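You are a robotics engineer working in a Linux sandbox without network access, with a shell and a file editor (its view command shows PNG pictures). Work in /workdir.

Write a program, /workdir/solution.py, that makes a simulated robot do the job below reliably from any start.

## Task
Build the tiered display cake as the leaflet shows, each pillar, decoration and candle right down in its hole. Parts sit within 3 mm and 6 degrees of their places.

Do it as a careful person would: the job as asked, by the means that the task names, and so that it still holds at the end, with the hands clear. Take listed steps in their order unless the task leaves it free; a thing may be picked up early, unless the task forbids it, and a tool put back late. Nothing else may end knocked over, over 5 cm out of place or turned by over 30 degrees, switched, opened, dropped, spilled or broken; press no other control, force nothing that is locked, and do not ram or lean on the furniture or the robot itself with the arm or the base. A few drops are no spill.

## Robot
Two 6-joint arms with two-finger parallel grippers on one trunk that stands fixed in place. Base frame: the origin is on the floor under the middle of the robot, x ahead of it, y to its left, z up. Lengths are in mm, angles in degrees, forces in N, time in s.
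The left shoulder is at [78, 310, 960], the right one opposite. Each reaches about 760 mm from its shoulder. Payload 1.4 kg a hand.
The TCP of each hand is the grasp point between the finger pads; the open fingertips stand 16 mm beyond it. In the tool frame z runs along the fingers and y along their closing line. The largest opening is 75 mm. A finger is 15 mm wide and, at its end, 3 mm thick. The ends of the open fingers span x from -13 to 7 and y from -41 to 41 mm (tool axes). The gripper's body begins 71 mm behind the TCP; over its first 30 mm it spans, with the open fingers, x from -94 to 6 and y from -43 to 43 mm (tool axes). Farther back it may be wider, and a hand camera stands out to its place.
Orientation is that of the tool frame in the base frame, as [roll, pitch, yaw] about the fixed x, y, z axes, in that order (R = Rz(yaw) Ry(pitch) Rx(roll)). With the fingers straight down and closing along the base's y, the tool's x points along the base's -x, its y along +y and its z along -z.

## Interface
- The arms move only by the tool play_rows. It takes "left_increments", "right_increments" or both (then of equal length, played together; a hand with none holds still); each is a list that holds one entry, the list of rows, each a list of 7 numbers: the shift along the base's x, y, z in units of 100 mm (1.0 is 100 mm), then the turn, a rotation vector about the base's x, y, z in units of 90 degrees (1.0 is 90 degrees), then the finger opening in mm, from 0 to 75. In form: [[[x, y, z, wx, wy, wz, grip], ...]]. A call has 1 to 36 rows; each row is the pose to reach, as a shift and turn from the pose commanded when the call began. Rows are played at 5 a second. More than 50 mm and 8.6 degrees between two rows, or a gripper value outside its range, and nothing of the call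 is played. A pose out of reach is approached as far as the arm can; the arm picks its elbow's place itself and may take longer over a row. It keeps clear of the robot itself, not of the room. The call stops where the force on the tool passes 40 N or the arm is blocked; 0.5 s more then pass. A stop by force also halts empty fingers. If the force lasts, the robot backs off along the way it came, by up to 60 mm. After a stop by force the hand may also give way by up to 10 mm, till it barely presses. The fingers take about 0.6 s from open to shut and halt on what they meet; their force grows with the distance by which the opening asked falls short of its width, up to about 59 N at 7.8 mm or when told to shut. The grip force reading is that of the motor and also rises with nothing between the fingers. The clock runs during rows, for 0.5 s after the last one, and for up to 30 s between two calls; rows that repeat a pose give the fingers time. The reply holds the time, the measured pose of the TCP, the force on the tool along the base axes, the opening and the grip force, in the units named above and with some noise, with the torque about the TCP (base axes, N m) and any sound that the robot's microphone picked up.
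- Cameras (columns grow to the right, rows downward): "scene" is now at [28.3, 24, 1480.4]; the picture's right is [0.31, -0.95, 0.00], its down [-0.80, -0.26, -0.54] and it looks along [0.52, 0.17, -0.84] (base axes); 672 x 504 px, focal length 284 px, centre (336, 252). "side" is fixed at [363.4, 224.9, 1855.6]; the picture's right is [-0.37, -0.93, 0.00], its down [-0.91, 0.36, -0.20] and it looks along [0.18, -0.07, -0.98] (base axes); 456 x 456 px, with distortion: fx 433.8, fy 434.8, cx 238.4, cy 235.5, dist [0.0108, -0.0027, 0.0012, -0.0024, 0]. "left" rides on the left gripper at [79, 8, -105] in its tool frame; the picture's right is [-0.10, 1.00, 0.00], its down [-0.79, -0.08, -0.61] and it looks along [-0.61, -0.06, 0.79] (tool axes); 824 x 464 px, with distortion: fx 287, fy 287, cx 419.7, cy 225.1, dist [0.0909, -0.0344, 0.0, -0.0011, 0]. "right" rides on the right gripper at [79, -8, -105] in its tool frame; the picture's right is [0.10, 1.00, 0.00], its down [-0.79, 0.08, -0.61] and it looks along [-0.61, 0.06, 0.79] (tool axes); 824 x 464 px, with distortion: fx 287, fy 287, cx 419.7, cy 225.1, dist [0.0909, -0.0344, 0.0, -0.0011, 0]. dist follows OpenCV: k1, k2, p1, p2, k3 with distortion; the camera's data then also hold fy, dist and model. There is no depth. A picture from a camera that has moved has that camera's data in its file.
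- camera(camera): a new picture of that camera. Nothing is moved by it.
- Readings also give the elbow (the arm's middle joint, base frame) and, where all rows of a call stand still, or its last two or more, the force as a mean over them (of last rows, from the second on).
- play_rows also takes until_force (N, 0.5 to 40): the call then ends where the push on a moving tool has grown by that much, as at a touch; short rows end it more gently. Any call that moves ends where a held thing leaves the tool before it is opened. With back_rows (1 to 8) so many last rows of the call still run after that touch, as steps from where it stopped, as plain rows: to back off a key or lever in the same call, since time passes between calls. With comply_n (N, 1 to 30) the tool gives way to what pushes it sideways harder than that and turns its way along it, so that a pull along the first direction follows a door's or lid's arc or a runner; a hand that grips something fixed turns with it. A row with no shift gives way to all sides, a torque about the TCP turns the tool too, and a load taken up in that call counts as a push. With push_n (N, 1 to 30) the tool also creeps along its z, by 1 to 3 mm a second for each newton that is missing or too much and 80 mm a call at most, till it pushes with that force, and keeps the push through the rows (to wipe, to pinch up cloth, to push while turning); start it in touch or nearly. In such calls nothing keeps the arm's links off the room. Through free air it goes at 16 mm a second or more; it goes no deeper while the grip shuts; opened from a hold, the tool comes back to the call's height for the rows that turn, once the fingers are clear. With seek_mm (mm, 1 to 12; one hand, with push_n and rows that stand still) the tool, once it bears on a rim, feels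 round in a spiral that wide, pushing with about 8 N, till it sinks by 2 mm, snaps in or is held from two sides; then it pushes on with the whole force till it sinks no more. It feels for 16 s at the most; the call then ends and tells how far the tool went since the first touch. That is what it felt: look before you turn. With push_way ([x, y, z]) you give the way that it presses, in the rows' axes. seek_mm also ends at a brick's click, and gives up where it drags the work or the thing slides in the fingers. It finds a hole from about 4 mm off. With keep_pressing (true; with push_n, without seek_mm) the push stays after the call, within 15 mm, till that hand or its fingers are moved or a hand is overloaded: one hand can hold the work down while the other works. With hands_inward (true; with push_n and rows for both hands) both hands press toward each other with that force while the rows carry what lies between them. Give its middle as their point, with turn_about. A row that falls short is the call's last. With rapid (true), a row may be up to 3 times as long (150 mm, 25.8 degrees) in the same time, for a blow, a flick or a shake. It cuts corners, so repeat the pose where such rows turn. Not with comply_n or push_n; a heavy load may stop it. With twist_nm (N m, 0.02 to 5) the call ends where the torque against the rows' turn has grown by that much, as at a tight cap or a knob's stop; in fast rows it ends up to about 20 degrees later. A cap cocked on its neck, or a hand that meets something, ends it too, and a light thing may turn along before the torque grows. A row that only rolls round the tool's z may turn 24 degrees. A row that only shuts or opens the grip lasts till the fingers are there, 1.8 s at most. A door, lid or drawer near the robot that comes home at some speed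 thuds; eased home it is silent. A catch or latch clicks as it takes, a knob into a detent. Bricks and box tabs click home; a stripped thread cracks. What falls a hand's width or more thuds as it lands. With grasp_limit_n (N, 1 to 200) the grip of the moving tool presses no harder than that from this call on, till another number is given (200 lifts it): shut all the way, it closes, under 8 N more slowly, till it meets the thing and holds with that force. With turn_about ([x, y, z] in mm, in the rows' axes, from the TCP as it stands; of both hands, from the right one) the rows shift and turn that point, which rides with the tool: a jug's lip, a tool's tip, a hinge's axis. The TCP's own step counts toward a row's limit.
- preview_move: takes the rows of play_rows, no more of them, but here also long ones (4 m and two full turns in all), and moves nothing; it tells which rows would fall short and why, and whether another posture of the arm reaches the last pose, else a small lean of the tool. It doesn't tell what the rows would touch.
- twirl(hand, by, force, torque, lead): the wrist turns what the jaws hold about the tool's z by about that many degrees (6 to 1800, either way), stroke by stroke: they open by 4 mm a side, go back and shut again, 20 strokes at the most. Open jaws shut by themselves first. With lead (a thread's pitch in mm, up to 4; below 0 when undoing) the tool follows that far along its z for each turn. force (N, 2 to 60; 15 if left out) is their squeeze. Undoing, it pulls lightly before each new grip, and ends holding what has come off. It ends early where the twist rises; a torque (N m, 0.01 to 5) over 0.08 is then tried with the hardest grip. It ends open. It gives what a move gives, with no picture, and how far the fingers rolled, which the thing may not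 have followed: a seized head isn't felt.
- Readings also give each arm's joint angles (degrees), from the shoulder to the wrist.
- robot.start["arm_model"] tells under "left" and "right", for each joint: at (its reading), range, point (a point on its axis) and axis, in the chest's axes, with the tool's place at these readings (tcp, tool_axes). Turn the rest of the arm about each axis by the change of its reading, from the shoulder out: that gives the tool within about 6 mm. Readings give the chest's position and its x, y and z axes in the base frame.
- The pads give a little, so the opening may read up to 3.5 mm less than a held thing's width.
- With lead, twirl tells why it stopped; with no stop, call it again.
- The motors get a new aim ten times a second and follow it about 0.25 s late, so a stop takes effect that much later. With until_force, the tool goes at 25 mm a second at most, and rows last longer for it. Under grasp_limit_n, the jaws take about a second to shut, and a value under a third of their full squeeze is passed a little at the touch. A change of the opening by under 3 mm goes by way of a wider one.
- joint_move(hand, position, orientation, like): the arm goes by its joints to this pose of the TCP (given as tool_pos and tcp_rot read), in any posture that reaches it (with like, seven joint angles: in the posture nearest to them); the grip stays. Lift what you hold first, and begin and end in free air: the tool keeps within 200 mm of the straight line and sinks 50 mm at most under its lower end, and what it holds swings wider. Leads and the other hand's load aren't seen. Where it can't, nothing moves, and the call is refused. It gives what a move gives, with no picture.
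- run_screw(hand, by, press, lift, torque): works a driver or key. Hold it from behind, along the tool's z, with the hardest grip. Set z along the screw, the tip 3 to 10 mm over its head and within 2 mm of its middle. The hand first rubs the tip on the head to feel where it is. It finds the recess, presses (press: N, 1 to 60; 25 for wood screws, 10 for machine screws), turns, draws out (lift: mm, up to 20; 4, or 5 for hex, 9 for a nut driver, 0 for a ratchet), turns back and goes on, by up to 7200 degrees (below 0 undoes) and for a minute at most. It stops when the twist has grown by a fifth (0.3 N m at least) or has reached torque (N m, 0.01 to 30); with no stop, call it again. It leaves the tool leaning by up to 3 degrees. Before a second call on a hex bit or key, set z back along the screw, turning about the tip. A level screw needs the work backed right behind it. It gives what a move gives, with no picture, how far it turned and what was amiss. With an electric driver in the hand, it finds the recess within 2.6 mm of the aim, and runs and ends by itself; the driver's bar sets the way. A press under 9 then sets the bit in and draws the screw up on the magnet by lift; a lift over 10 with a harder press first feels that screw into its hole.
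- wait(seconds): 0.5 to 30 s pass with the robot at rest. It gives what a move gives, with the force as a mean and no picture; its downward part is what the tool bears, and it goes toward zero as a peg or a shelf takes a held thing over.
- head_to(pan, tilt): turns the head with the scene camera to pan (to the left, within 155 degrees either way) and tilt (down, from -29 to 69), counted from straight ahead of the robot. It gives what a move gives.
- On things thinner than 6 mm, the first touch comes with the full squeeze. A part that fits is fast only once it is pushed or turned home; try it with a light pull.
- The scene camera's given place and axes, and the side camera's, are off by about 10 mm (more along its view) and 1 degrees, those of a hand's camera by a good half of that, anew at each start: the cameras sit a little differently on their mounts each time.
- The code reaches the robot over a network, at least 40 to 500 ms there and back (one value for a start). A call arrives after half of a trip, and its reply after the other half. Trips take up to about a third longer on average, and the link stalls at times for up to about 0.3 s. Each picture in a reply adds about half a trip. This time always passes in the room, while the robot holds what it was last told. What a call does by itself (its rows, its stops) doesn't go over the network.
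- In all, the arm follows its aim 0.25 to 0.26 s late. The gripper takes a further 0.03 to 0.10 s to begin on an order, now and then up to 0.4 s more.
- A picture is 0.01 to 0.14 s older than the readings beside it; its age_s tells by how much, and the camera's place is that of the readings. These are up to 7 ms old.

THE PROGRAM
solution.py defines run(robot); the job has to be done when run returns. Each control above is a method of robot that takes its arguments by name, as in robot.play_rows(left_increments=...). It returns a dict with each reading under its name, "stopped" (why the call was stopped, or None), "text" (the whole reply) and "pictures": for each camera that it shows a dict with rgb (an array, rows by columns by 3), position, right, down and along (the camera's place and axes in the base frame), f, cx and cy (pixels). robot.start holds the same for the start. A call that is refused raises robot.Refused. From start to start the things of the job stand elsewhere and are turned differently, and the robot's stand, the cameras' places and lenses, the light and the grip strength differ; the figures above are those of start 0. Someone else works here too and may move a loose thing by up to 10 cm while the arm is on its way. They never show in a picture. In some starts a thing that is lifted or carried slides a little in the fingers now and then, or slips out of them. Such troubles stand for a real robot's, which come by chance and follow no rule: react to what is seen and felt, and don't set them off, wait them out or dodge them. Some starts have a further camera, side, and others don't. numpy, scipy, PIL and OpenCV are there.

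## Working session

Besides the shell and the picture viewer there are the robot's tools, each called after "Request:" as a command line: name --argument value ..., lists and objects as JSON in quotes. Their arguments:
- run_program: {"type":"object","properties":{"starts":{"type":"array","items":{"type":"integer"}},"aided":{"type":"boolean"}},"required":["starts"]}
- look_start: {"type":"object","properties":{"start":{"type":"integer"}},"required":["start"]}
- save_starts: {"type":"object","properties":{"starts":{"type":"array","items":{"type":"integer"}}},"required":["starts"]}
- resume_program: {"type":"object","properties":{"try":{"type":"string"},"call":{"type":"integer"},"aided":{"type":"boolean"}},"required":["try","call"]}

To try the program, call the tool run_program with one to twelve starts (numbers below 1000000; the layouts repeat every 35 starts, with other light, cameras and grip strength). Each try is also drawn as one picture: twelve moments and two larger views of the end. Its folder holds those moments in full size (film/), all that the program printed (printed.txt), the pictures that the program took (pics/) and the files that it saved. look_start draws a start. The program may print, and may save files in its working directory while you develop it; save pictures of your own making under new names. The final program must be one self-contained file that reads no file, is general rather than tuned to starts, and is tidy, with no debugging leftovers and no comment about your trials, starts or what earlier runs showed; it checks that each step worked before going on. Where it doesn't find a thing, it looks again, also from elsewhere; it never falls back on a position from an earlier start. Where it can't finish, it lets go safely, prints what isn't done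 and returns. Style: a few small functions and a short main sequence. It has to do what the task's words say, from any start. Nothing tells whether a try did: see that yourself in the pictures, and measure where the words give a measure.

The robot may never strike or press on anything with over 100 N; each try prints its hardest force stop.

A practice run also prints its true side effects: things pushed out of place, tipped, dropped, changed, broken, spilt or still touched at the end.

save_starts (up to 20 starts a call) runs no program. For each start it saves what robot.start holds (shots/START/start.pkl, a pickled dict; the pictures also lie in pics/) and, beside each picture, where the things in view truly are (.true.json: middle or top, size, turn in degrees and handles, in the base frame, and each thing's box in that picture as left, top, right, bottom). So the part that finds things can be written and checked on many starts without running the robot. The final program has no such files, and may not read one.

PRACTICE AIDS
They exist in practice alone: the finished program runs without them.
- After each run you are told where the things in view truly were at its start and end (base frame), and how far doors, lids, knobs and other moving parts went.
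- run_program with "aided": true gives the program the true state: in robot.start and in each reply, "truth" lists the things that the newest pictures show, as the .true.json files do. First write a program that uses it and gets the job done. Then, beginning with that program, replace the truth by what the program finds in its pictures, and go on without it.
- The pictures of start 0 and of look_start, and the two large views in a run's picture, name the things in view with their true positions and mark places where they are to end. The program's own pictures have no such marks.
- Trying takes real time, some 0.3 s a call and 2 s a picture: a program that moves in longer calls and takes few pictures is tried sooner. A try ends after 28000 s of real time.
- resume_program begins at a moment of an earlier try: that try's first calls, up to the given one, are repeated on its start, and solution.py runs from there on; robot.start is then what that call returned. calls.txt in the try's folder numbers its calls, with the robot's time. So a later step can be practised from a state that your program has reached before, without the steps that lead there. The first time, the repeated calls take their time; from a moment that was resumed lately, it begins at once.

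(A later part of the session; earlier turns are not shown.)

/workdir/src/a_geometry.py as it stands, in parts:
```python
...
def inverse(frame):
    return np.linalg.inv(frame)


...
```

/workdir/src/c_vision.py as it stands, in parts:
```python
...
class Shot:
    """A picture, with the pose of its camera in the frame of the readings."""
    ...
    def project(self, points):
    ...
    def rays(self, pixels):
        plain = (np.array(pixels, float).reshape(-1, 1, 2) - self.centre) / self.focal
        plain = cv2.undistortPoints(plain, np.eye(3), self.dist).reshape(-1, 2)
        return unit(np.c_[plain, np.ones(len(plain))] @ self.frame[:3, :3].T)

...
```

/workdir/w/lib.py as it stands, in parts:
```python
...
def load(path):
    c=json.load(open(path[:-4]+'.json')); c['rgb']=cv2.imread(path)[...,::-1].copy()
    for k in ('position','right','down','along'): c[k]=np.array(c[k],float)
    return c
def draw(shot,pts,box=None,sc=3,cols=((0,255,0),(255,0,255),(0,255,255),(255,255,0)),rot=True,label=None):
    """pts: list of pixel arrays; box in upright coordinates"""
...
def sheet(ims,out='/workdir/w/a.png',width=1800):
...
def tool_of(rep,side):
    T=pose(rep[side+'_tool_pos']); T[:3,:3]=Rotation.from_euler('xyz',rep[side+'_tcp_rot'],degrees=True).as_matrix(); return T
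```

```bash
cd /workdir; ls; ls w src runs; cat src/a_geometry.py src/b_shapes.py src/c_vision.py w/lib.py
```

```text
pics
runs
shots
solution.py
src
start0
w
runs:
003_start0
004_start0
005_start0
006_start0
007_start0
007_start4
008_start0
009_start0
009_start6
009_start9

src:
a_geometry.py
b_shapes.py
c_vision.py

w:
a.png
aik.py
b.png
base.py
c.png
crop.py
err.pkl
geo.py
kin.py
lib.py
m.py
mont.py
side0.png
side1.png
side2.png
t.py
tile.py
import cv2
import numpy as np
from scipy.spatial import ConvexHull
from scipy.spatial.transform import Rotation

# ---------------------------------------------------------------- geometry
# Poses are 4 x 4 matrices; lengths are in mm and angles in degrees.

UP = np.array([0.0, 0.0, 1.0])


def pose(place=(0, 0, 0), turn=(0, 0, 0)):
    """The pose with this origin and this rotation vector."""
    result = np.eye(4)
    result[:3, :3] = Rotation.from_rotvec(turn, degrees=True).as_matrix()
    result[:3, 3] = place
    return result


def upright(place, yaw=0.0):
    return pose(place, (0, 0, yaw))


def tool_pose(place, heading, lean):
    """The fingers close level and lean from straight down toward the heading."""
    return upright(place, heading) @ pose(turn=(0, 180 - lean, 0))


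def inverse(frame):
    return np.linalg.inv(frame)


def apply(frame, points):
    return np.asarray(points, float) @ frame[:3, :3].T + frame[:3, 3]


def origin(frame):
    return frame[:3, 3].copy()


def shifted(frame, by):
    return pose(by) @ frame


def nudged(frame, step):
    """The frame shifted by step[:3] and turned about its origin by step[3:]."""
    result = pose(turn=step[3:]) @ frame
    result[:3, 3] = frame[:3, 3] + step[:3]
    return result


def step_between(start, end):
    turn = Rotation.from_matrix(end[:3, :3] @ start[:3, :3].T).as_rotvec(degrees=True)
    return np.r_[origin(end) - origin(start), turn]


def unit(vectors):
    vectors = np.asarray(vectors, float)
    return vectors / np.maximum(np.linalg.norm(vectors, axis=-1, keepdims=True), 1e-9)


def length(vector):
    return float(np.linalg.norm(vector))


def bearing(vector):
    return float(np.degrees(np.arctan2(vector[1], vector[0])))


def yaw_of(frame):
    return bearing(frame[:3, 0])


def angle_between(a, b):
    return float(np.degrees(np.arccos(np.clip(unit(a) @ unit(b), -1, 1))))


def wrapped(angle, period=360):
    return (angle + period / 2) % period - period / 2


def circle(count):
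    angles = np.linspace(0, 2 * np.pi, count, endpoint=False)
    return np.c_[np.cos(angles), np.sin(angles), np.zeros(count)]


# ---------------------------------------------------------------- shapes
# A shape gives its outline as seen from an eye: rows of point, tangent, outward
# direction and colour. A colour is a mix of red, green and blue that is high inside.

DARK = (-0.4, -0.5, -0.2)
LIGHT = (0.3, 0.4, 0.3)
GOLD = (0.15, 0.85, -1.0)
RED = (1.0, -2.0, 0.6)
TEAL = (-1.0, 0.6, 0.4)
PURPLE = (0.0, -1.0, 1.0)
PINK = (0.9, -1.6, 0.7)
WOOD = (1.2, 0.0, -1.4)


def outline_rows(points, tangents, outward, colour):
    return np.hstack(np.broadcast_arrays(points, tangents, outward, np.asarray(colour, float)))


class Ring:
    """A level circle drawn on a surface, such as the mouth of a hole."""

    def __init__(self, centre, radius, colour, outward=None, spacing=1.2):
        radial = circle(int(np.clip(2 * np.pi * radius / spacing, 20, 120)))
        self.rows = outline_rows(np.add(centre, radius * radial), np.cross(UP, radial),
                                 radial if outward is None else outward, colour)

    def outline(self, eye):
        return self.rows


class Edges:
    """Straight edges, each given as (from, to, outward)."""

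    def __init__(self, edges, colour, spacing=4.0):
        rows = []
        for start, end, outward in edges:
            along = np.subtract(end, start)
            count = max(2, int(length(along) / spacing))
            points = start + np.outer((np.arange(count) + 0.5) / count, along)
            rows.append(outline_rows(points, unit(along), outward, colour))
        self.rows = np.vstack(rows)

    def outline(self, eye):
        return self.rows


class Lathe:
    """A solid of revolution, given from the bottom up as (height, radius)."""

    def __init__(self, profile, colour, spacing=1.5):
        self.z, self.r = np.array(profile, float).T
        self.colour = colour
        rise, spread = np.diff(self.z), np.diff(self.r)
        normals = unit(np.c_[rise, -spread])
        flank = []
        for i in np.flatnonzero(rise > 0.2):
            count = max(1, round(np.hypot(rise[i], spread[i]) / spacing))
            for share in (np.arange(count) + 0.5) / count:
                flank.append((self.z[i] + share * rise[i], self.r[i] + share * spread[i], *normals[i]))
        self.flank = np.array(flank)
        corners = unit(np.vstack([(0, -1), normals]) + np.vstack([normals, (0, 1)]))
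        rims = []
        for z, r, (out, up) in zip(self.z, self.r, corners):
            radial = circle(int(np.clip(2 * np.pi * r / spacing, 8, 120)))
            rims.append(outline_rows(r * radial + z * UP, np.cross(UP, radial), out * radial + up * UP, colour or DARK))
        self.rims = np.vstack(rims)

    def outline(self, eye):
        if self.colour is None:
            return np.zeros((0, 12))
        z, r, out, up = self.flank.T
        cosine = (r * out - (eye[2] - z) * up) / (out * max(np.hypot(*eye[:2]), 1e-6))
        rows = [self.rims]
        for side in (-1, 1):
            angle = np.arctan2(eye[1], eye[0]) + side * np.arccos(np.clip(cosine, -1, 1))
            radial = np.c_[np.cos(angle), np.sin(angle), 0 * angle]
            normal = radial * out[:, None] + np.outer(up, UP)
            rows.append(outline_rows(radial * r[:, None] + np.outer(z, UP), np.cross(normal, np.cross(UP, radial)),
                                     normal, self.colour)[abs(cosine) < 1])
        rows = np.vstack(rows)
        return rows[~self.hides(eye, eye + 3 * (rows[:, :3] + 0.2 * rows[:, 6:9] - eye))]

    def hides(self, eye, points):
        """Whether the solid lies between the eye and each point."""
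        keep = np.diff(self.z) > 1e-3
        z0, z1, r0, r1 = self.z[:-1][keep], self.z[1:][keep], self.r[:-1][keep], self.r[1:][keep]
        way = points - eye
        climb = np.where(abs(way[:, 2:]) < 1e-6, 1e-6, way[:, 2:])
        ends = (z0 - eye[2]) / climb, (z1 - eye[2]) / climb
        first, last = np.maximum(np.minimum(*ends), 0), np.minimum(np.maximum(*ends), 1)
        slope = (r1 - r0) / (z1 - z0)
        radius, growth = r0 + slope * (eye[2] - z0), slope * climb
        a = (way[:, :2] ** 2).sum(1, keepdims=True) - growth ** 2
        b = (way[:, :2] @ eye[:2])[:, None] - radius * growth
        c = eye[:2] @ eye[:2] - radius ** 2
        nearest = np.clip(-b / np.where(a > 1e-9, a, 1e-9), first, last)
        gap = np.min([(a * t + 2 * b) * t + c for t in (first, nearest, last)], axis=0)
        return ((gap < 0) & (first < last)).any(1)


class Block:
    """A convex solid that hides what is behind it."""

    def __init__(self, corners):
        self.corners = np.array(corners, float)
        self.planes = ConvexHull(self.corners).equations

    def outline(self, eye):
        return np.zeros((0, 12))

    def hides(self, eye, points):
        height = self.planes[:, :3] @ eye + self.planes[:, 3]
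        climb = (points - eye) @ self.planes[:, :3].T
        crossing = -height / np.where(abs(climb) < 1e-9, 1e-9, climb)
        enter = np.where(climb < 0, crossing, 0).max(1)
        leave = np.where(climb >= 0, crossing, 1).min(1)
        return np.maximum(enter, 0) < np.minimum(leave, 1)


def placed(shapes, frame=np.eye(4)):
    """A model is a list of (shape, pose)."""
    return [(shape, frame) for shape in shapes]


def moved(model, frame):
    return [(shape, frame @ local) for shape, local in model]


# ---------------------------------------------------------------- vision

class Shot:
    """A picture, with the pose of its camera in the frame of the readings."""

    def __init__(self, picture, mount=np.eye(4), balance=1.0):
        self.rgb = picture['rgb'].astype(np.float32) * np.float32(balance)
        self.smooth = cv2.GaussianBlur(self.rgb, (0, 0), 0.7)
        left, _, right = np.linalg.svd(np.array([picture[axis] for axis in ('right', 'down', 'along')]).T)
        given = pose(picture['position'])
        given[:3, :3] = left @ right
        self.frame = given @ mount
        self.focal = np.array([picture['f'], picture.get('fy', picture['f'])])
        self.centre = np.array([picture['cx'], picture['cy']])
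        self.dist = np.array(picture.get('dist', np.zeros(5)), float)
        self.size = np.array(self.rgb.shape[1::-1])

    @property
    def eye(self):
        return origin(self.frame)

    def project(self, points):
        local = (np.atleast_2d(points) - self.eye) @ self.frame[:3, :3]
        x, y = (local[:, :2] / np.maximum(local[:, 2:], 1e-3)).T
        k1, k2, p1, p2, _ = self.dist
        square = np.minimum(x * x + y * y, 3.2)
        scale = 1 + k1 * square + k2 * square ** 2
        bent = np.c_[x * scale + 2 * p1 * x * y + p2 * (square + 2 * x * x),
                     y * scale + p1 * (square + 2 * y * y) + 2 * p2 * x * y]
        return bent * self.focal + self.centre

    def rays(self, pixels):
        plain = (np.array(pixels, float).reshape(-1, 1, 2) - self.centre) / self.focal
        plain = cv2.undistortPoints(plain, np.eye(3), self.dist).reshape(-1, 2)
        return unit(np.c_[plain, np.ones(len(plain))] @ self.frame[:3, :3].T)

    def on_level(self, pixels, height):
        rays = self.rays(pixels)
        return self.eye + rays * ((height - self.eye[2]) / np.minimum(rays[:, 2:], -1e-3))

    def shows(self, pixels, margin=3):
        return ((pixels > margin) & (pixels < self.size - 1 - margin)).all(-1)

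    def colours(self, pixels):
        flat = np.ascontiguousarray(pixels, np.float32).reshape(len(pixels), -1, 2)
        found = cv2.remap(self.smooth, flat, None, cv2.INTER_LINEAR, borderMode=cv2.BORDER_REPLICATE)
        return found.reshape(*pixels.shape[:-1], 3)


def hidden(shot, points, model, but=None):
    """Which points lie behind a solid of the model."""
    result = np.zeros(len(points), bool)
    for index, (shape, frame) in enumerate(model):
        if index != but and hasattr(shape, 'hides') and len(points):
            back = inverse(frame)
            result |= shape.hides(apply(back, shot.eye), apply(back, points))
    return result


def visible_outline(shot, model, screens=()):
    """Points on the model's visible outline, with their pixels, outward normals and colours."""
    rows, owners = [], []
    for index, (shape, frame) in enumerate(model):
        local = shape.outline(apply(inverse(frame), shot.eye))
        rows.append(np.c_[apply(frame, local[:, :3]), local[:, 3:6] @ frame[:3, :3].T,
                          local[:, 6:9] @ frame[:3, :3].T, local[:, 9:]])
        owners += [index] * len(local)
    rows, owners = np.vstack(rows), np.array(owners, int)
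    inside = shot.shows(shot.project(rows[:, :3]), 5)
    rows, owners = rows[inside], owners[inside]
    probes = rows[:, :3] + 1.5 * unit(shot.eye - rows[:, :3])
    seen = ~hidden(shot, probes, screens)
    for index, solid in enumerate(model):
        others = seen & (owners != index)
        seen[others] = ~hidden(shot, probes[others], [solid])
    rows = rows[seen]
    points = rows[:, :3]
    pixels = shot.project(points)
    tangents = unit(shot.project(points + 0.1 * rows[:, 3:6]) - pixels)
    normals = np.c_[tangents[:, 1], -tangents[:, 0]]
    normals *= np.sign(((shot.project(points + 0.1 * rows[:, 6:9]) - pixels) * normals).sum(1, keepdims=True))
    return points, pixels, normals, rows[:, 9:]


def edge_profiles(shot, pixels, normals, colours, offsets):
    """How sharply each point's colour falls off, at these offsets along its normal."""
    spots = pixels[:, None] + offsets[None, :, None] * normals[:, None]
    fall = shot.colours(spots - normals[:, None]) - shot.colours(spots + normals[:, None])
    return np.einsum('nkc,nc->nk', fall, colours)


def find_edges(shot, pixels, normals, colours, reach):
    """The offset and strength of the best edge near each outline point."""
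    offsets = np.arange(-reach, reach + 0.1, 0.5)
    fall = edge_profiles(shot, pixels, normals, colours, offsets)
    peaks = (fall[:, 1:-1] >= fall[:, :-2]) & (fall[:, 1:-1] > fall[:, 2:])
    score = peaks * fall[:, 1:-1] * np.exp(-0.7 * (offsets[1:-1] / reach) ** 2)
    best, row = score.argmax(1) + 1, np.arange(len(fall))
    before, at, after = fall[row, best - 1], fall[row, best], fall[row, best + 1]
    finer = np.clip(0.5 * (before - after) / np.minimum(before - 2 * at + after, -1e-6), -1, 1)
    return offsets[best] + 0.5 * finer, np.where(score.max(1) > 0, at, 0)


def best_shift(shot, pixels, normals, colours, reach):
    """The shift in the picture that lays most of an outline on edges of its colour."""
    pick = np.linspace(0, len(pixels) - 1, min(len(pixels), 260)).astype(int)
    pixels, normals, colours = pixels[pick], normals[pick], colours[pick]
    centre = np.zeros(2)
    for span, stride in ((reach, 3.0), (3, 1.0)):
        line = np.arange(-span, span + 0.1, stride)
        shifts = centre + np.stack(np.meshgrid(line, line), -1).reshape(-1, 2)
        spots, across = pixels[:, None] + shifts[None], normals[:, None] * (stride + 0.5)
        fall = np.einsum('nkc,nc->nk', shot.colours(spots - across) - shot.colours(spots + across), colours)
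        centre = shifts[np.clip(fall, -8, 30).sum(0).argmax()]
    return centre


def pixel_jacobian(shot, points, pixels, frame):
    """How the pixels move with each of the six parts of a nudge of the frame."""
    motions = [np.broadcast_to(axis, points.shape) for axis in np.eye(3)]
    motions += [np.radians(np.cross(axis, points - origin(frame))) for axis in np.eye(3)]
    return np.stack([(shot.project(points + 0.01 * motion) - pixels) / 0.01 for motion in motions], -1)


def spread(place, tilt, yaw):
    """The covariance of a guessed pose."""
    return np.diag(np.r_[np.broadcast_to(place, 3), tilt, tilt, yaw].astype(float) ** 2)


class Fit:
    """A model's pose in a shot, its covariance, and the share of its outline that lies on edges."""

    def __init__(self, frame, doubt, share, count):
        self.frame, self.doubt, self.share, self.count = frame, doubt, share, count


def fit(shot, model, guess, doubt, screens=(), search=0, reaches=(10, 7, 5, 3.5, 2.5, 2.5)):
    """Moves a model from its guessed pose till its outline lies on the picture's edges."""
    frame, prior = guess, np.linalg.inv(doubt)
    information, share = prior, 0.0
    for reach in ((search, *reaches) if search else reaches):
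        points, pixels, normals, colours = visible_outline(shot, moved(model, frame), screens)
        if len(points) < 12:
            return Fit(guess, doubt, 0.0, 0)
        jacobian = pixel_jacobian(shot, points, pixels, frame)
        if reach == search:
            mean = jacobian.mean(0)
            gain = doubt @ mean.T @ np.linalg.inv(mean @ doubt @ mean.T + np.eye(2))
            frame = nudged(frame, gain @ best_shift(shot, pixels, normals, colours, search))
            continue
        jacobian = np.einsum('nik,ni->nk', jacobian, normals)
        offsets, strength = find_edges(shot, pixels, normals, colours, reach)
        trust = np.clip((strength - 3) / 12, 0, 1)
        step, pull = np.zeros(6), prior @ step_between(frame, guess)
        for scale in (reach / 2, reach / 3, reach / 4, reach / 4):
            weights = trust / (1 + ((offsets - jacobian @ step) / scale) ** 2) ** 2 / (2 + 2 * scale ** 2)
            information = prior + jacobian.T @ (jacobian * weights[:, None])
            step = np.linalg.solve(information, pull + jacobian.T @ (weights * offsets))
        frame = nudged(frame, step)
        share = float(np.mean((strength > 6) & (abs(offsets - jacobian @ step) < 1.3)))
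    return Fit(frame, np.linalg.inv(information), share, len(points))

import glob,json,pickle,sys,os,time
_src=''.join(open(f).read() for f in sorted(glob.glob('/workdir/src/[a-y]_*.py')))
exec(compile(_src,'src','exec'),globals())
from scipy.optimize import least_squares
np.set_printoptions(suppress=True,linewidth=200,precision=2)
def load(path):
    c=json.load(open(path[:-4]+'.json')); c['rgb']=cv2.imread(path)[...,::-1].copy()
    for k in ('position','right','down','along'): c[k]=np.array(c[k],float)
    return c
def draw(shot,pts,box=None,sc=3,cols=((0,255,0),(255,0,255),(0,255,255),(255,255,0)),rot=True,label=None):
    """pts: list of pixel arrays; box in upright coordinates"""
    im=np.clip(shot.rgb,0,255).astype(np.uint8)[...,::-1]
    if rot: im=im[::-1,::-1]; pts=[shot.size-1-p for p in pts]
    if box is None:
        a=np.vstack(pts); box=[*np.maximum(a.min(0)-15,0).astype(int),*np.minimum(a.max(0)+15,shot.size).astype(int)]
    im=cv2.resize(np.ascontiguousarray(im[box[1]:box[3],box[0]:box[2]]),None,fx=sc,fy=sc,interpolation=cv2.INTER_CUBIC)
    for k,p in enumerate(pts):
        for u in (p-box[:2]+.5)*sc-.5: cv2.circle(im,tuple(int(v) for v in np.round(u*8)),8 if sc>=2 else 5,cols[k%len(cols)],-1,cv2.LINE_AA,3)
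    if label: cv2.putText(im,str(label),(3,14),0,0.5,(0,255,255),1)
    return im
def sheet(ims,out='/workdir/w/a.png',width=1800):
    rows=[[]]; w=0
    for i in ims:
        i=i[:,:width]
        if w+i.shape[1]>width: rows.append([]); w=0
        rows[-1].append(i); w+=i.shape[1]
    R=[]
    for r in rows:
        h=max(i.shape[0] for i in r); x=np.hstack([np.pad(i,((0,h-i.shape[0]),(0,0),(0,0))) for i in r]); R.append(x)
    W=max(x.shape[1] for x in R)
    cv2.imwrite(out,np.vstack([np.pad(x,((0,0),(0,W-x.shape[1]),(0,0))) for x in R]))
def tool_of(rep,side):
    T=pose(rep[side+'_tool_pos']); T[:3,:3]=Rotation.from_euler('xyz',rep[side+'_tcp_rot'],degrees=True).as_matrix(); return T
```

```bash
cd /workdir; cat w/base.py w/aik.py; cat w/mont.py w/tile.py w/crop.py
```

```text
import numpy as np, cv2, pickle, time
from scipy.spatial.transform import Rotation as Rot

def rot_of(rpy): return Rot.from_euler('xyz', rpy, degrees=True)
DOWN = rot_of([180,0,180])
def pose(yaw=0, pitch=0):
    return Rot.from_euler('z', yaw, degrees=True)*Rot.from_euler('y', -pitch, degrees=True)*DOWN

class Arm:
    def __init__(s, robot, side):
        s.robot=robot; s.side=side; s.last=robot.start
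        s.cp=s.pos.copy(); s.cr=s.rot; s.grip=75
    @property
    def pos(s): return np.array(s.last[s.side+'_tool_pos'])
    @property
    def rot(s): return rot_of(s.last[s.side+'_tcp_rot'])
    def go(s, p, r=None, grip=None, step=35, hold=2, **kw):
        r = s.cr if r is None else r
        if grip is not None: s.grip=grip
        d=np.array(p,float)-s.cp; w=(r*s.cr.inv()).as_rotvec(degrees=True)
        n=int(max(1,np.ceil(np.linalg.norm(d)/step),np.ceil(np.linalg.norm(w)/7)))
        rows=[[*(d*k/n/100),*(w*k/n/90),s.grip] for k in list(range(1,n+1))+[n]*hold]
        t=time.time()
        s.last=s.robot.play_rows(**{s.side+'_increments':[[[float(v) for v in x] for x in rows]]},**kw)
        s.cp=np.array(p,float); s.cr=r
        LOG(s.side,'cmd',s.cp.round(1),'got',s.pos,(s.rot*r.inv()).as_rotvec(degrees=True).round(1),s.last['stopped'],s.last[s.side+'_contact_force'],list(s.last.get('pictures',{})),round(time.time()-t,2))
        return s.last
def fine(a,p,r,n=2,**k):
    p=np.array(p,float)
    a.go(p+(0 if n==0 else 0),r,**k)
    for i in range(n):
        e=p-a.pos
        if np.linalg.norm(e)<1: break
        a.go(a.cp+e,r)
def LOG(*a): print(*a,file=open('log.txt','a'))
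import numpy as np
def joints(side, p, R):
    """Joint angles (deg) of an arm for a TCP pose, and the slack (mm) left before the arm is stretched."""
    sg = 1 if side == 'left' else -1
    x, z = R[:, 0], R[:, 2]
    w = np.asarray(p, float) - 166.4*z - 44*x - [60, 300*sg, 960]
    az = np.arctan2(w[1], w[0])
    e = np.array([np.cos(az), np.sin(az), 0]); n = np.array([-np.sin(az), np.cos(az), 0])
    t = np.arctan2(z@e, z[2]) % (2*np.pi)
    d = e*np.sin(t) + np.array([0, 0, np.cos(t)])
    side_angle = np.arcsin(np.clip(z@n, -1, 1))
    r, h = w@e - 20 - 74*np.sin(t), w[2] - 74*np.cos(t)
    far = np.hypot(r, h)
    bend = np.arccos(np.clip((far**2 - 264**2 - 252.3**2)/(2*264*252.3), -1, 1))
    q2 = np.arctan2(r, h) - np.arctan2(252.3*np.sin(bend), 264 + 252.3*np.cos(bend))
    q3 = bend + np.radians(13.76)
    x0 = np.cross(n, d)
    roll = np.arctan2(np.cross(x0, x)@z, x0@x)
    return np.degrees([-sg*az, q2, q3, t - q2 - q3, np.pi/2 + sg*side_angle, -sg*roll]), 516.3 - far
def slack(side,p,R):
    q,s=joints(side,p,R)
    return min(s,(88-abs(q[3]))*3,(118-abs(q[5]))*3,(88-abs(q[4]-90))*3)
import sys,cv2,numpy as np,glob,os
# usage: mont.py out cols scale files...
out=sys.argv[1]; cols=int(sys.argv[2]); sc=float(sys.argv[3]); ims=[]
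for f in sys.argv[4:]:
    im=cv2.imread(f)
    if 'left' in f or 'right' in f: im=cv2.rotate(im,cv2.ROTATE_180)
    im=cv2.resize(im,None,fx=sc,fy=sc,interpolation=cv2.INTER_CUBIC if sc>1 else cv2.INTER_AREA)
    cv2.putText(im,os.path.basename(f)[:-4],(5,18),0,0.6,(0,255,255),2)
    ims.append(im)
h=max(i.shape[0] for i in ims); w=max(i.shape[1] for i in ims)
rows=(len(ims)+cols-1)//cols
M=np.zeros((rows*h,cols*w,3),np.uint8)
for k,i in enumerate(ims): M[k//cols*h:k//cols*h+i.shape[0],k%cols*w:k%cols*w+i.shape[1]]=i
cv2.imwrite(out,M)
import sys,cv2,numpy as np,os
# tile.py out cols scale x0 y0 x1 y1 files...
out=sys.argv[1]; cols=int(sys.argv[2]); sc=float(sys.argv[3]); x0,y0,x1,y1=map(int,sys.argv[4:8]); ims=[]
for f in sys.argv[8:]:
    im=cv2.imread(f)
    if 'left' in f or 'right' in f: im=cv2.rotate(im,cv2.ROTATE_180)
    im=cv2.resize(im[y0:y1,x0:x1],None,fx=sc,fy=sc,interpolation=cv2.INTER_CUBIC if sc>1 else cv2.INTER_AREA)
    cv2.putText(im,os.path.basename(f)[:-4],(3,14),0,0.5,(0,255,255),1)
    ims.append(im)
h=max(i.shape[0] for i in ims); w=max(i.shape[1] for i in ims)
rows=(len(ims)+cols-1)//cols
M=np.zeros((rows*h,cols*w,3),np.uint8)
for k,i in enumerate(ims): M[k//cols*h:k//cols*h+i.shape[0],k%cols*w:k%cols*w+i.shape[1]]=i
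cv2.imwrite(out,M)
import sys,cv2,numpy as np
# crop.py out scale file x0 y0 x1 y1 [file x0 y0 x1 y1 ...]  (upright picture coordinates)
out=sys.argv[1]; sc=float(sys.argv[2]); a=sys.argv[3:]; ims=[]
while a:
    f=a[0]; x0,y0,x1,y1=map(int,a[1:5]); a=a[5:]
    im=cv2.imread(f)
    if 'left' in f or 'right' in f: im=cv2.rotate(im,cv2.ROTATE_180)
    ims.append(cv2.resize(im[y0:y1,x0:x1],None,fx=sc,fy=sc,interpolation=cv2.INTER_CUBIC))
h=max(i.shape[0] for i in ims)
cv2.imwrite(out,np.hstack([np.pad(i,((0,h-i.shape[0]),(0,4),(0,0))) for i in ims]))
```

View /workdir/w/a.png

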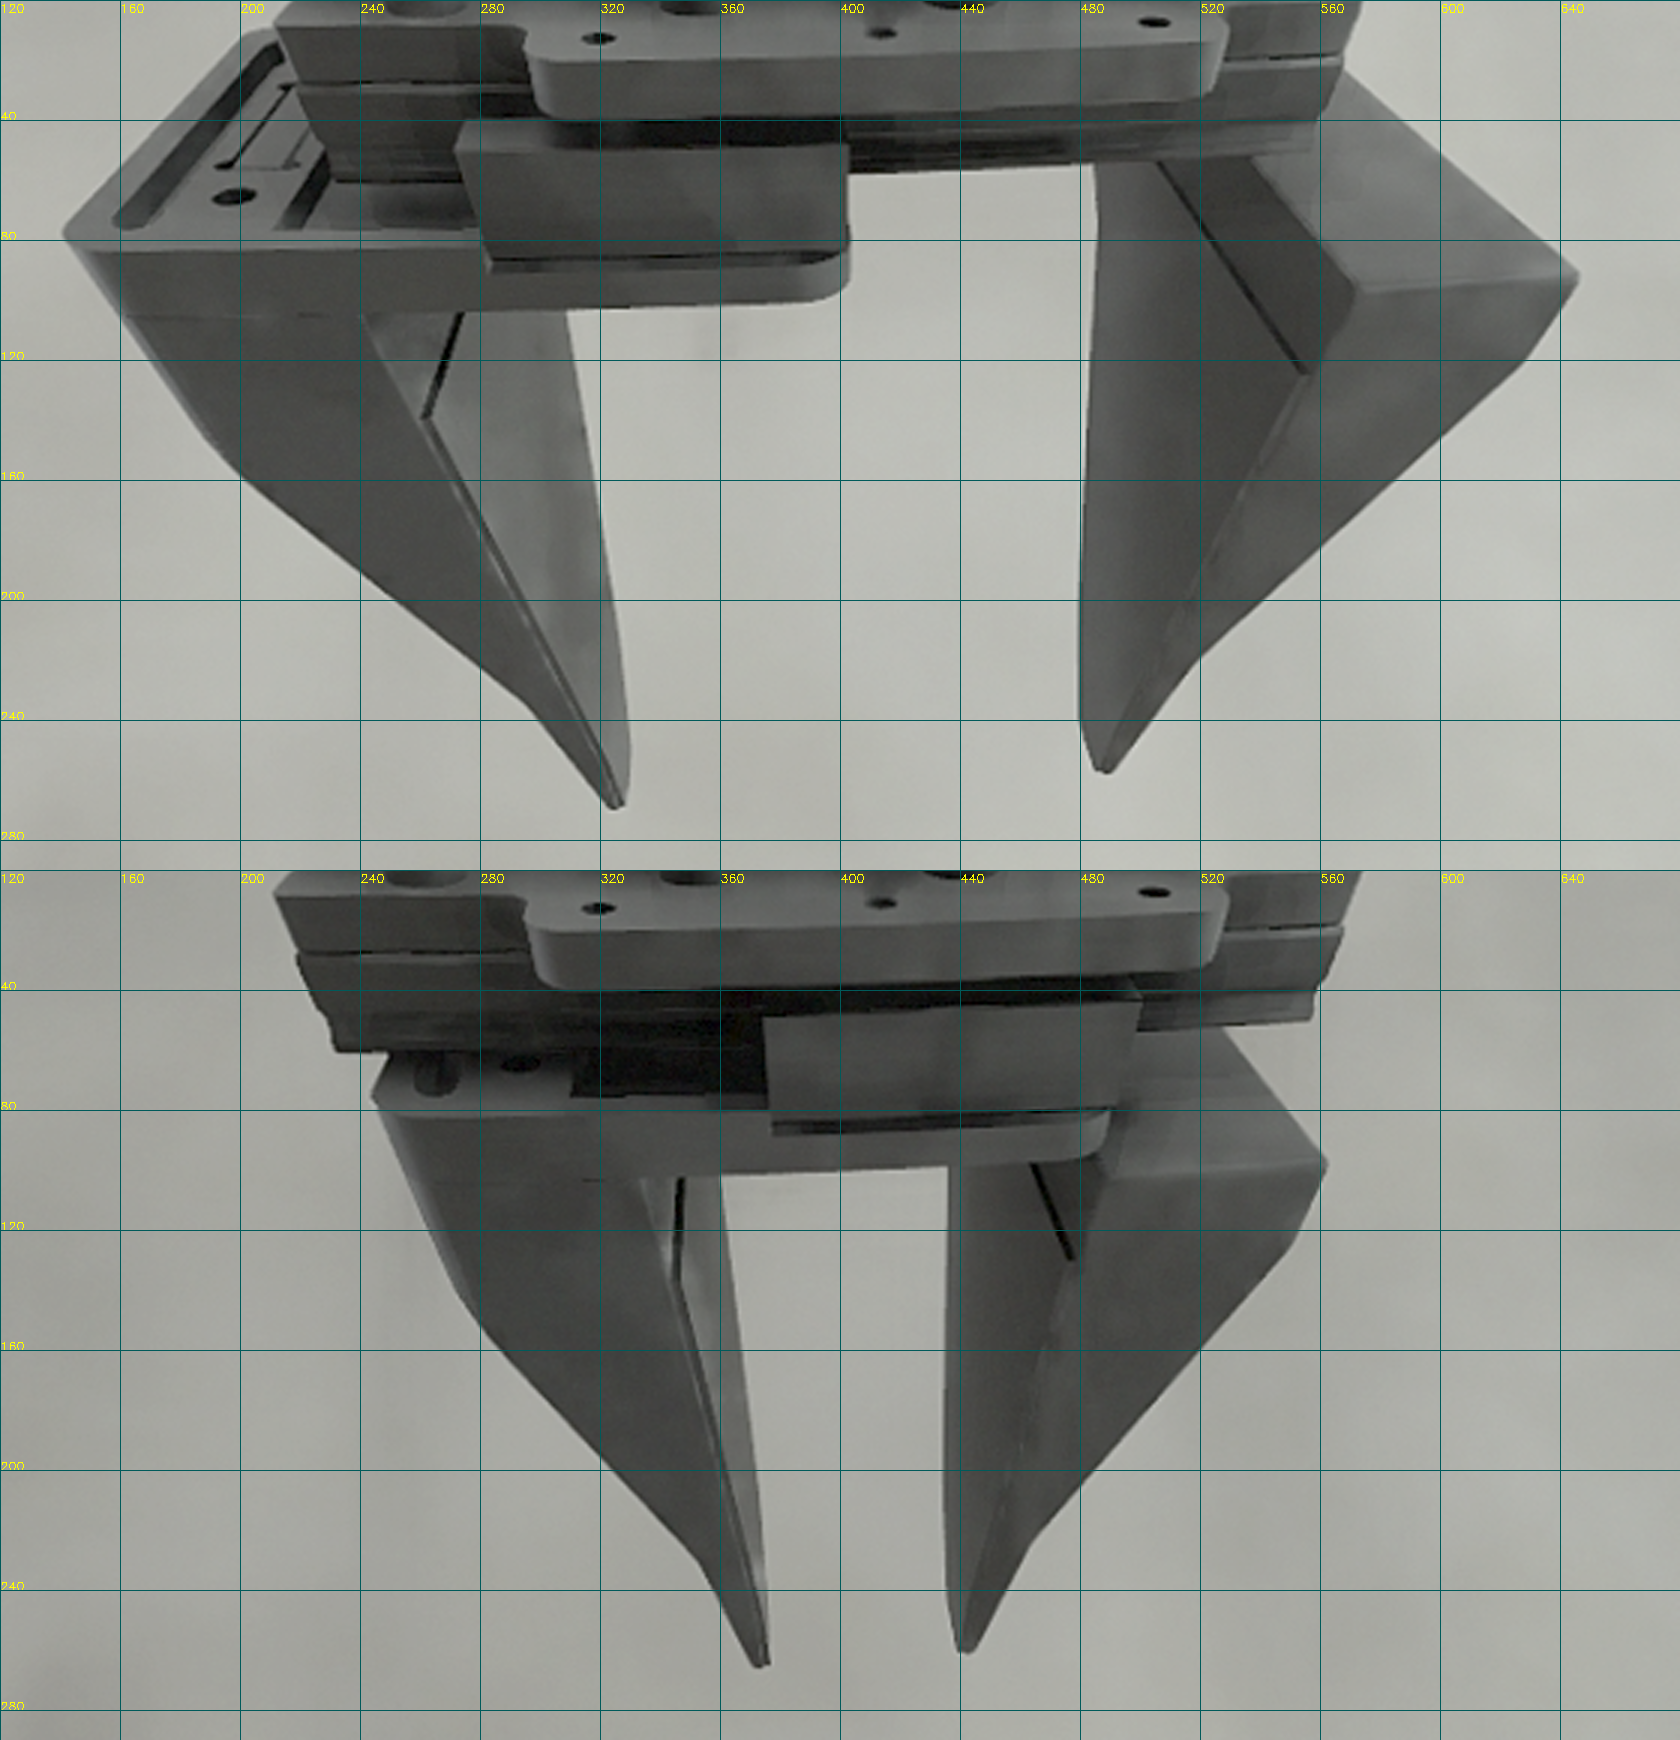

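```bash
cd /workdir/w; cat > t.py <<'E'
from lib import *
L=pickle.load(open('../runs/009_start6/log.pkl','rb'))
a,b=L[0],L[3]
def shot(e):
    s=Shot(e['pic']); T=tool_of(e['rep'],e['side']); s.frame=inverse(T)@s.frame; return s
sa,sb=shot(a),shot(b); ga,gb=a['rep']['left_finger_gap'],b['rep']['left_finger_gap']; print(ga,gb,sa.eye,sb.eye)
def px(X,Y): return np.array([823,463])-np.array([120+(X+.5)/3-.5,(Y+.5)/3-.5])
P={'A tipo':((610,806),(755,1666)),'A tipi':((625,803),(770,1662)),'A kink':((528,707),(700,1560)),'A k2':((222,458),(470,1310)),'A k3':((128,317),(412,1180)),'A k4':((62,233),(372,1095)),
'A pad':((427,418),(676,1283)),'A far1':((630,750),(768,1610)),'A in':((362,316),(640,1181)),
'B tipi':((1097,770),(958,1650)),'B tipo':((1111,772),(975,1651)),'B kink':((1195,662),(1032,1542)),'B k2':((1525,362),(1290,1245)),'B k3':((1578,280),(1328,1163)),'B pad':((1305,373),(1073,1259)),'B in':((1356,290),(1112,1178)),'B far1':((1082,725),(947,1600))}
for k,(p,q) in P.items():
    sg=1 if k[0]=='A' else -1
    f=lambda v: np.r_[sa.project(v+[0,sg*ga/2,0])[0]-px(*p),sb.project(v+[0,sg*gb/2,0])[0]-px(q[0],q[1]-870)]
    r=least_squares(f,np.zeros(3)); print(k,r.x,r.fun)
E
python3 t.py; python3 mont.py a.png 2 1.0 ../runs/009_start6/pics/*.png >/dev/null; ls ../runs/009_start6/pics | head -40
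```

```text
74.8 29.8 [  78.42    8.16 -104.18] [  78.68    8.31 -104.19]
A tipo [ 3.14  1.61 13.22] [-0.06 -0.6   0.06  0.61]
A tipi [ 3.2  -0.85 12.48] [-0.04 -0.42  0.04  0.43]
A kink [  2.6    6.73 -12.83] [ 0.04  0.49 -0.04 -0.5 ]
A k2 [  0.65  23.88 -51.4 ] [ 0.05  1.2  -0.06 -1.24]
A k3 [ -0.11  24.29 -64.32] [-0.01 -0.18  0.01  0.18]
A k4 [  0.69  24.31 -71.41] [ 0.    0.12 -0.   -0.13]
A pad [  3.39   2.93 -55.93] [-0.04 -1.06  0.06  1.09]
A far1 [-7.39 -0.9  12.91] [-0.03 -0.35  0.03  0.35]
A in [  3.27   4.38 -65.51] [-0.02 -0.71  0.03  0.73]
B tipi [ 5.15 -0.99 10.8 ] [-0.   -0.03  0.    0.03]
B tipo [ 3.86 -4.29 13.64] [ 0.01  0.1  -0.01 -0.1 ]
B kink [  4.9   -8.74 -14.27] [ 0.01  0.21 -0.01 -0.21]
B k2 [  5.68 -26.06 -56.6 ] [ 0.05  0.7  -0.05 -0.7 ]
B k3 [  4.67 -26.83 -63.73] [ 0.05  0.79 -0.06 -0.78]
B pad [  4.99  -5.36 -56.63] [ 0.    0.05 -0.   -0.05]
B in [  2.77  -8.08 -63.08] [-0.01 -0.15  0.01  0.15]
B far1 [-3.46 -0.59  9.59] [ 0.05  0.73 -0.05 -0.73]
000_left.json
000_left.png
000_right.json
000_right.png
000_scene.json
000_scene.png
000_side.json
000_side.png
004_left.json
004_left.png
006_left.json
006_left.png
009_left.json
009_left.png
011_left.json
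011_left.png
014_left.json
014_left.png
016_left.json
016_left.png
020_right.json
020_right.png
022_right.json
022_right.png
025_right.json
025_right.png
027_right.json
027_right.png
030_right.json
030_right.png
032_right.json
032_right.png
036_right.json
036_right.png
039_right.json
039_right.png
041_right.json
041_right.png
044_right.json
044_right.png
```

```bash
cd /workdir/w; cat > fingers.py <<'E'
from lib import *
data=[]
for k,s in enumerate((0,6,9)):
    L=pickle.load(open(f'../runs/009_start{s}/log.pkl','rb'))
    for e in L[:12]:
        sh=Shot(e['pic']); sh.frame=inverse(tool_of(e['rep'],e['side']))@sh.frame
        data.append((2*k+(e['side']=='right'),e['side'],sh,e['rep'][e['side']+'_finger_gap']))
for g in range(6):
    print(g,[ (d[2].eye.round(1).tolist(),d[3]) for d in data if d[0]==g][::2])
# inner edges from start 6
sa=data[12][2]; ga=data[12][3]
def px(X,Y): return np.array([823,463])-np.array([120+(X+.5)/3-.5,(Y+.5)/3-.5])
for sg,pts in ((1,[(625,803),(630,750),(620,620),(597,470),(567,312)]),(-1,[(1097,770),(1082,725),(1079,620),(1088,400),(1097,230)])):
    for p in pts:
        r=sa.rays(px(*p))[0]; t=(sg*ga/2-0.9-sa.eye[1])/r[1]; print(sg,sa.eye+t*r)
ims=[draw(d[2],[np.zeros((1,2))],[100,0,720,300],1,label=f'{d[0]} {d[1]} {d[3]}') for d in data if d[3]>70 or 40<d[3]<50]
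sheet(ims,width=1900)
E
python3 fingers.py
```

```text
0 [([78.8, 7.1, -105.0], 74.9), ([79.2, 7.1, -104.9], 45.0), ([78.9, 6.8, -105.0], 15.0)]
1 [([79.3, -7.5, -105.0], 75.2), ([79.3, -7.1, -105.0], 44.9), ([79.4, -7.3, -104.8], 15.0)]
2 [([78.4, 8.2, -104.2], 74.8), ([78.9, 8.3, -104.2], 44.6), ([78.6, 8.5, -104.1], 15.0)]
3 [([79.7, -8.1, -104.7], 74.7), ([79.6, -8.0, -104.8], 44.9), ([79.3, -8.5, -104.8], 15.1)]
4 [([78.7, 9.0, -105.1], 75.0), ([78.5, 9.2, -105.1], 45.3), ([78.6, 9.1, -105.0], 15.1)]
5 [([79.4, -8.2, -104.1], 75.1), ([79.3, -8.1, -104.1], 45.1), ([79.3, -8.0, -104.1], 14.7)]
1 [ 3.19 36.5  12.12]
1 [-7.53 36.5  12.79]
1 [-24.85  36.5   -0.09]
1 [-37.87  36.5  -19.94]
1 [-46.76  36.5  -39.85]
-1 [  5.28 -38.3   10.57]
-1 [ -3.73 -38.3   10.59]
-1 [-15.83 -38.3   -1.81]
-1 [-34.33 -38.3  -29.45]
-1 [-46.11 -38.3  -47.73]
```

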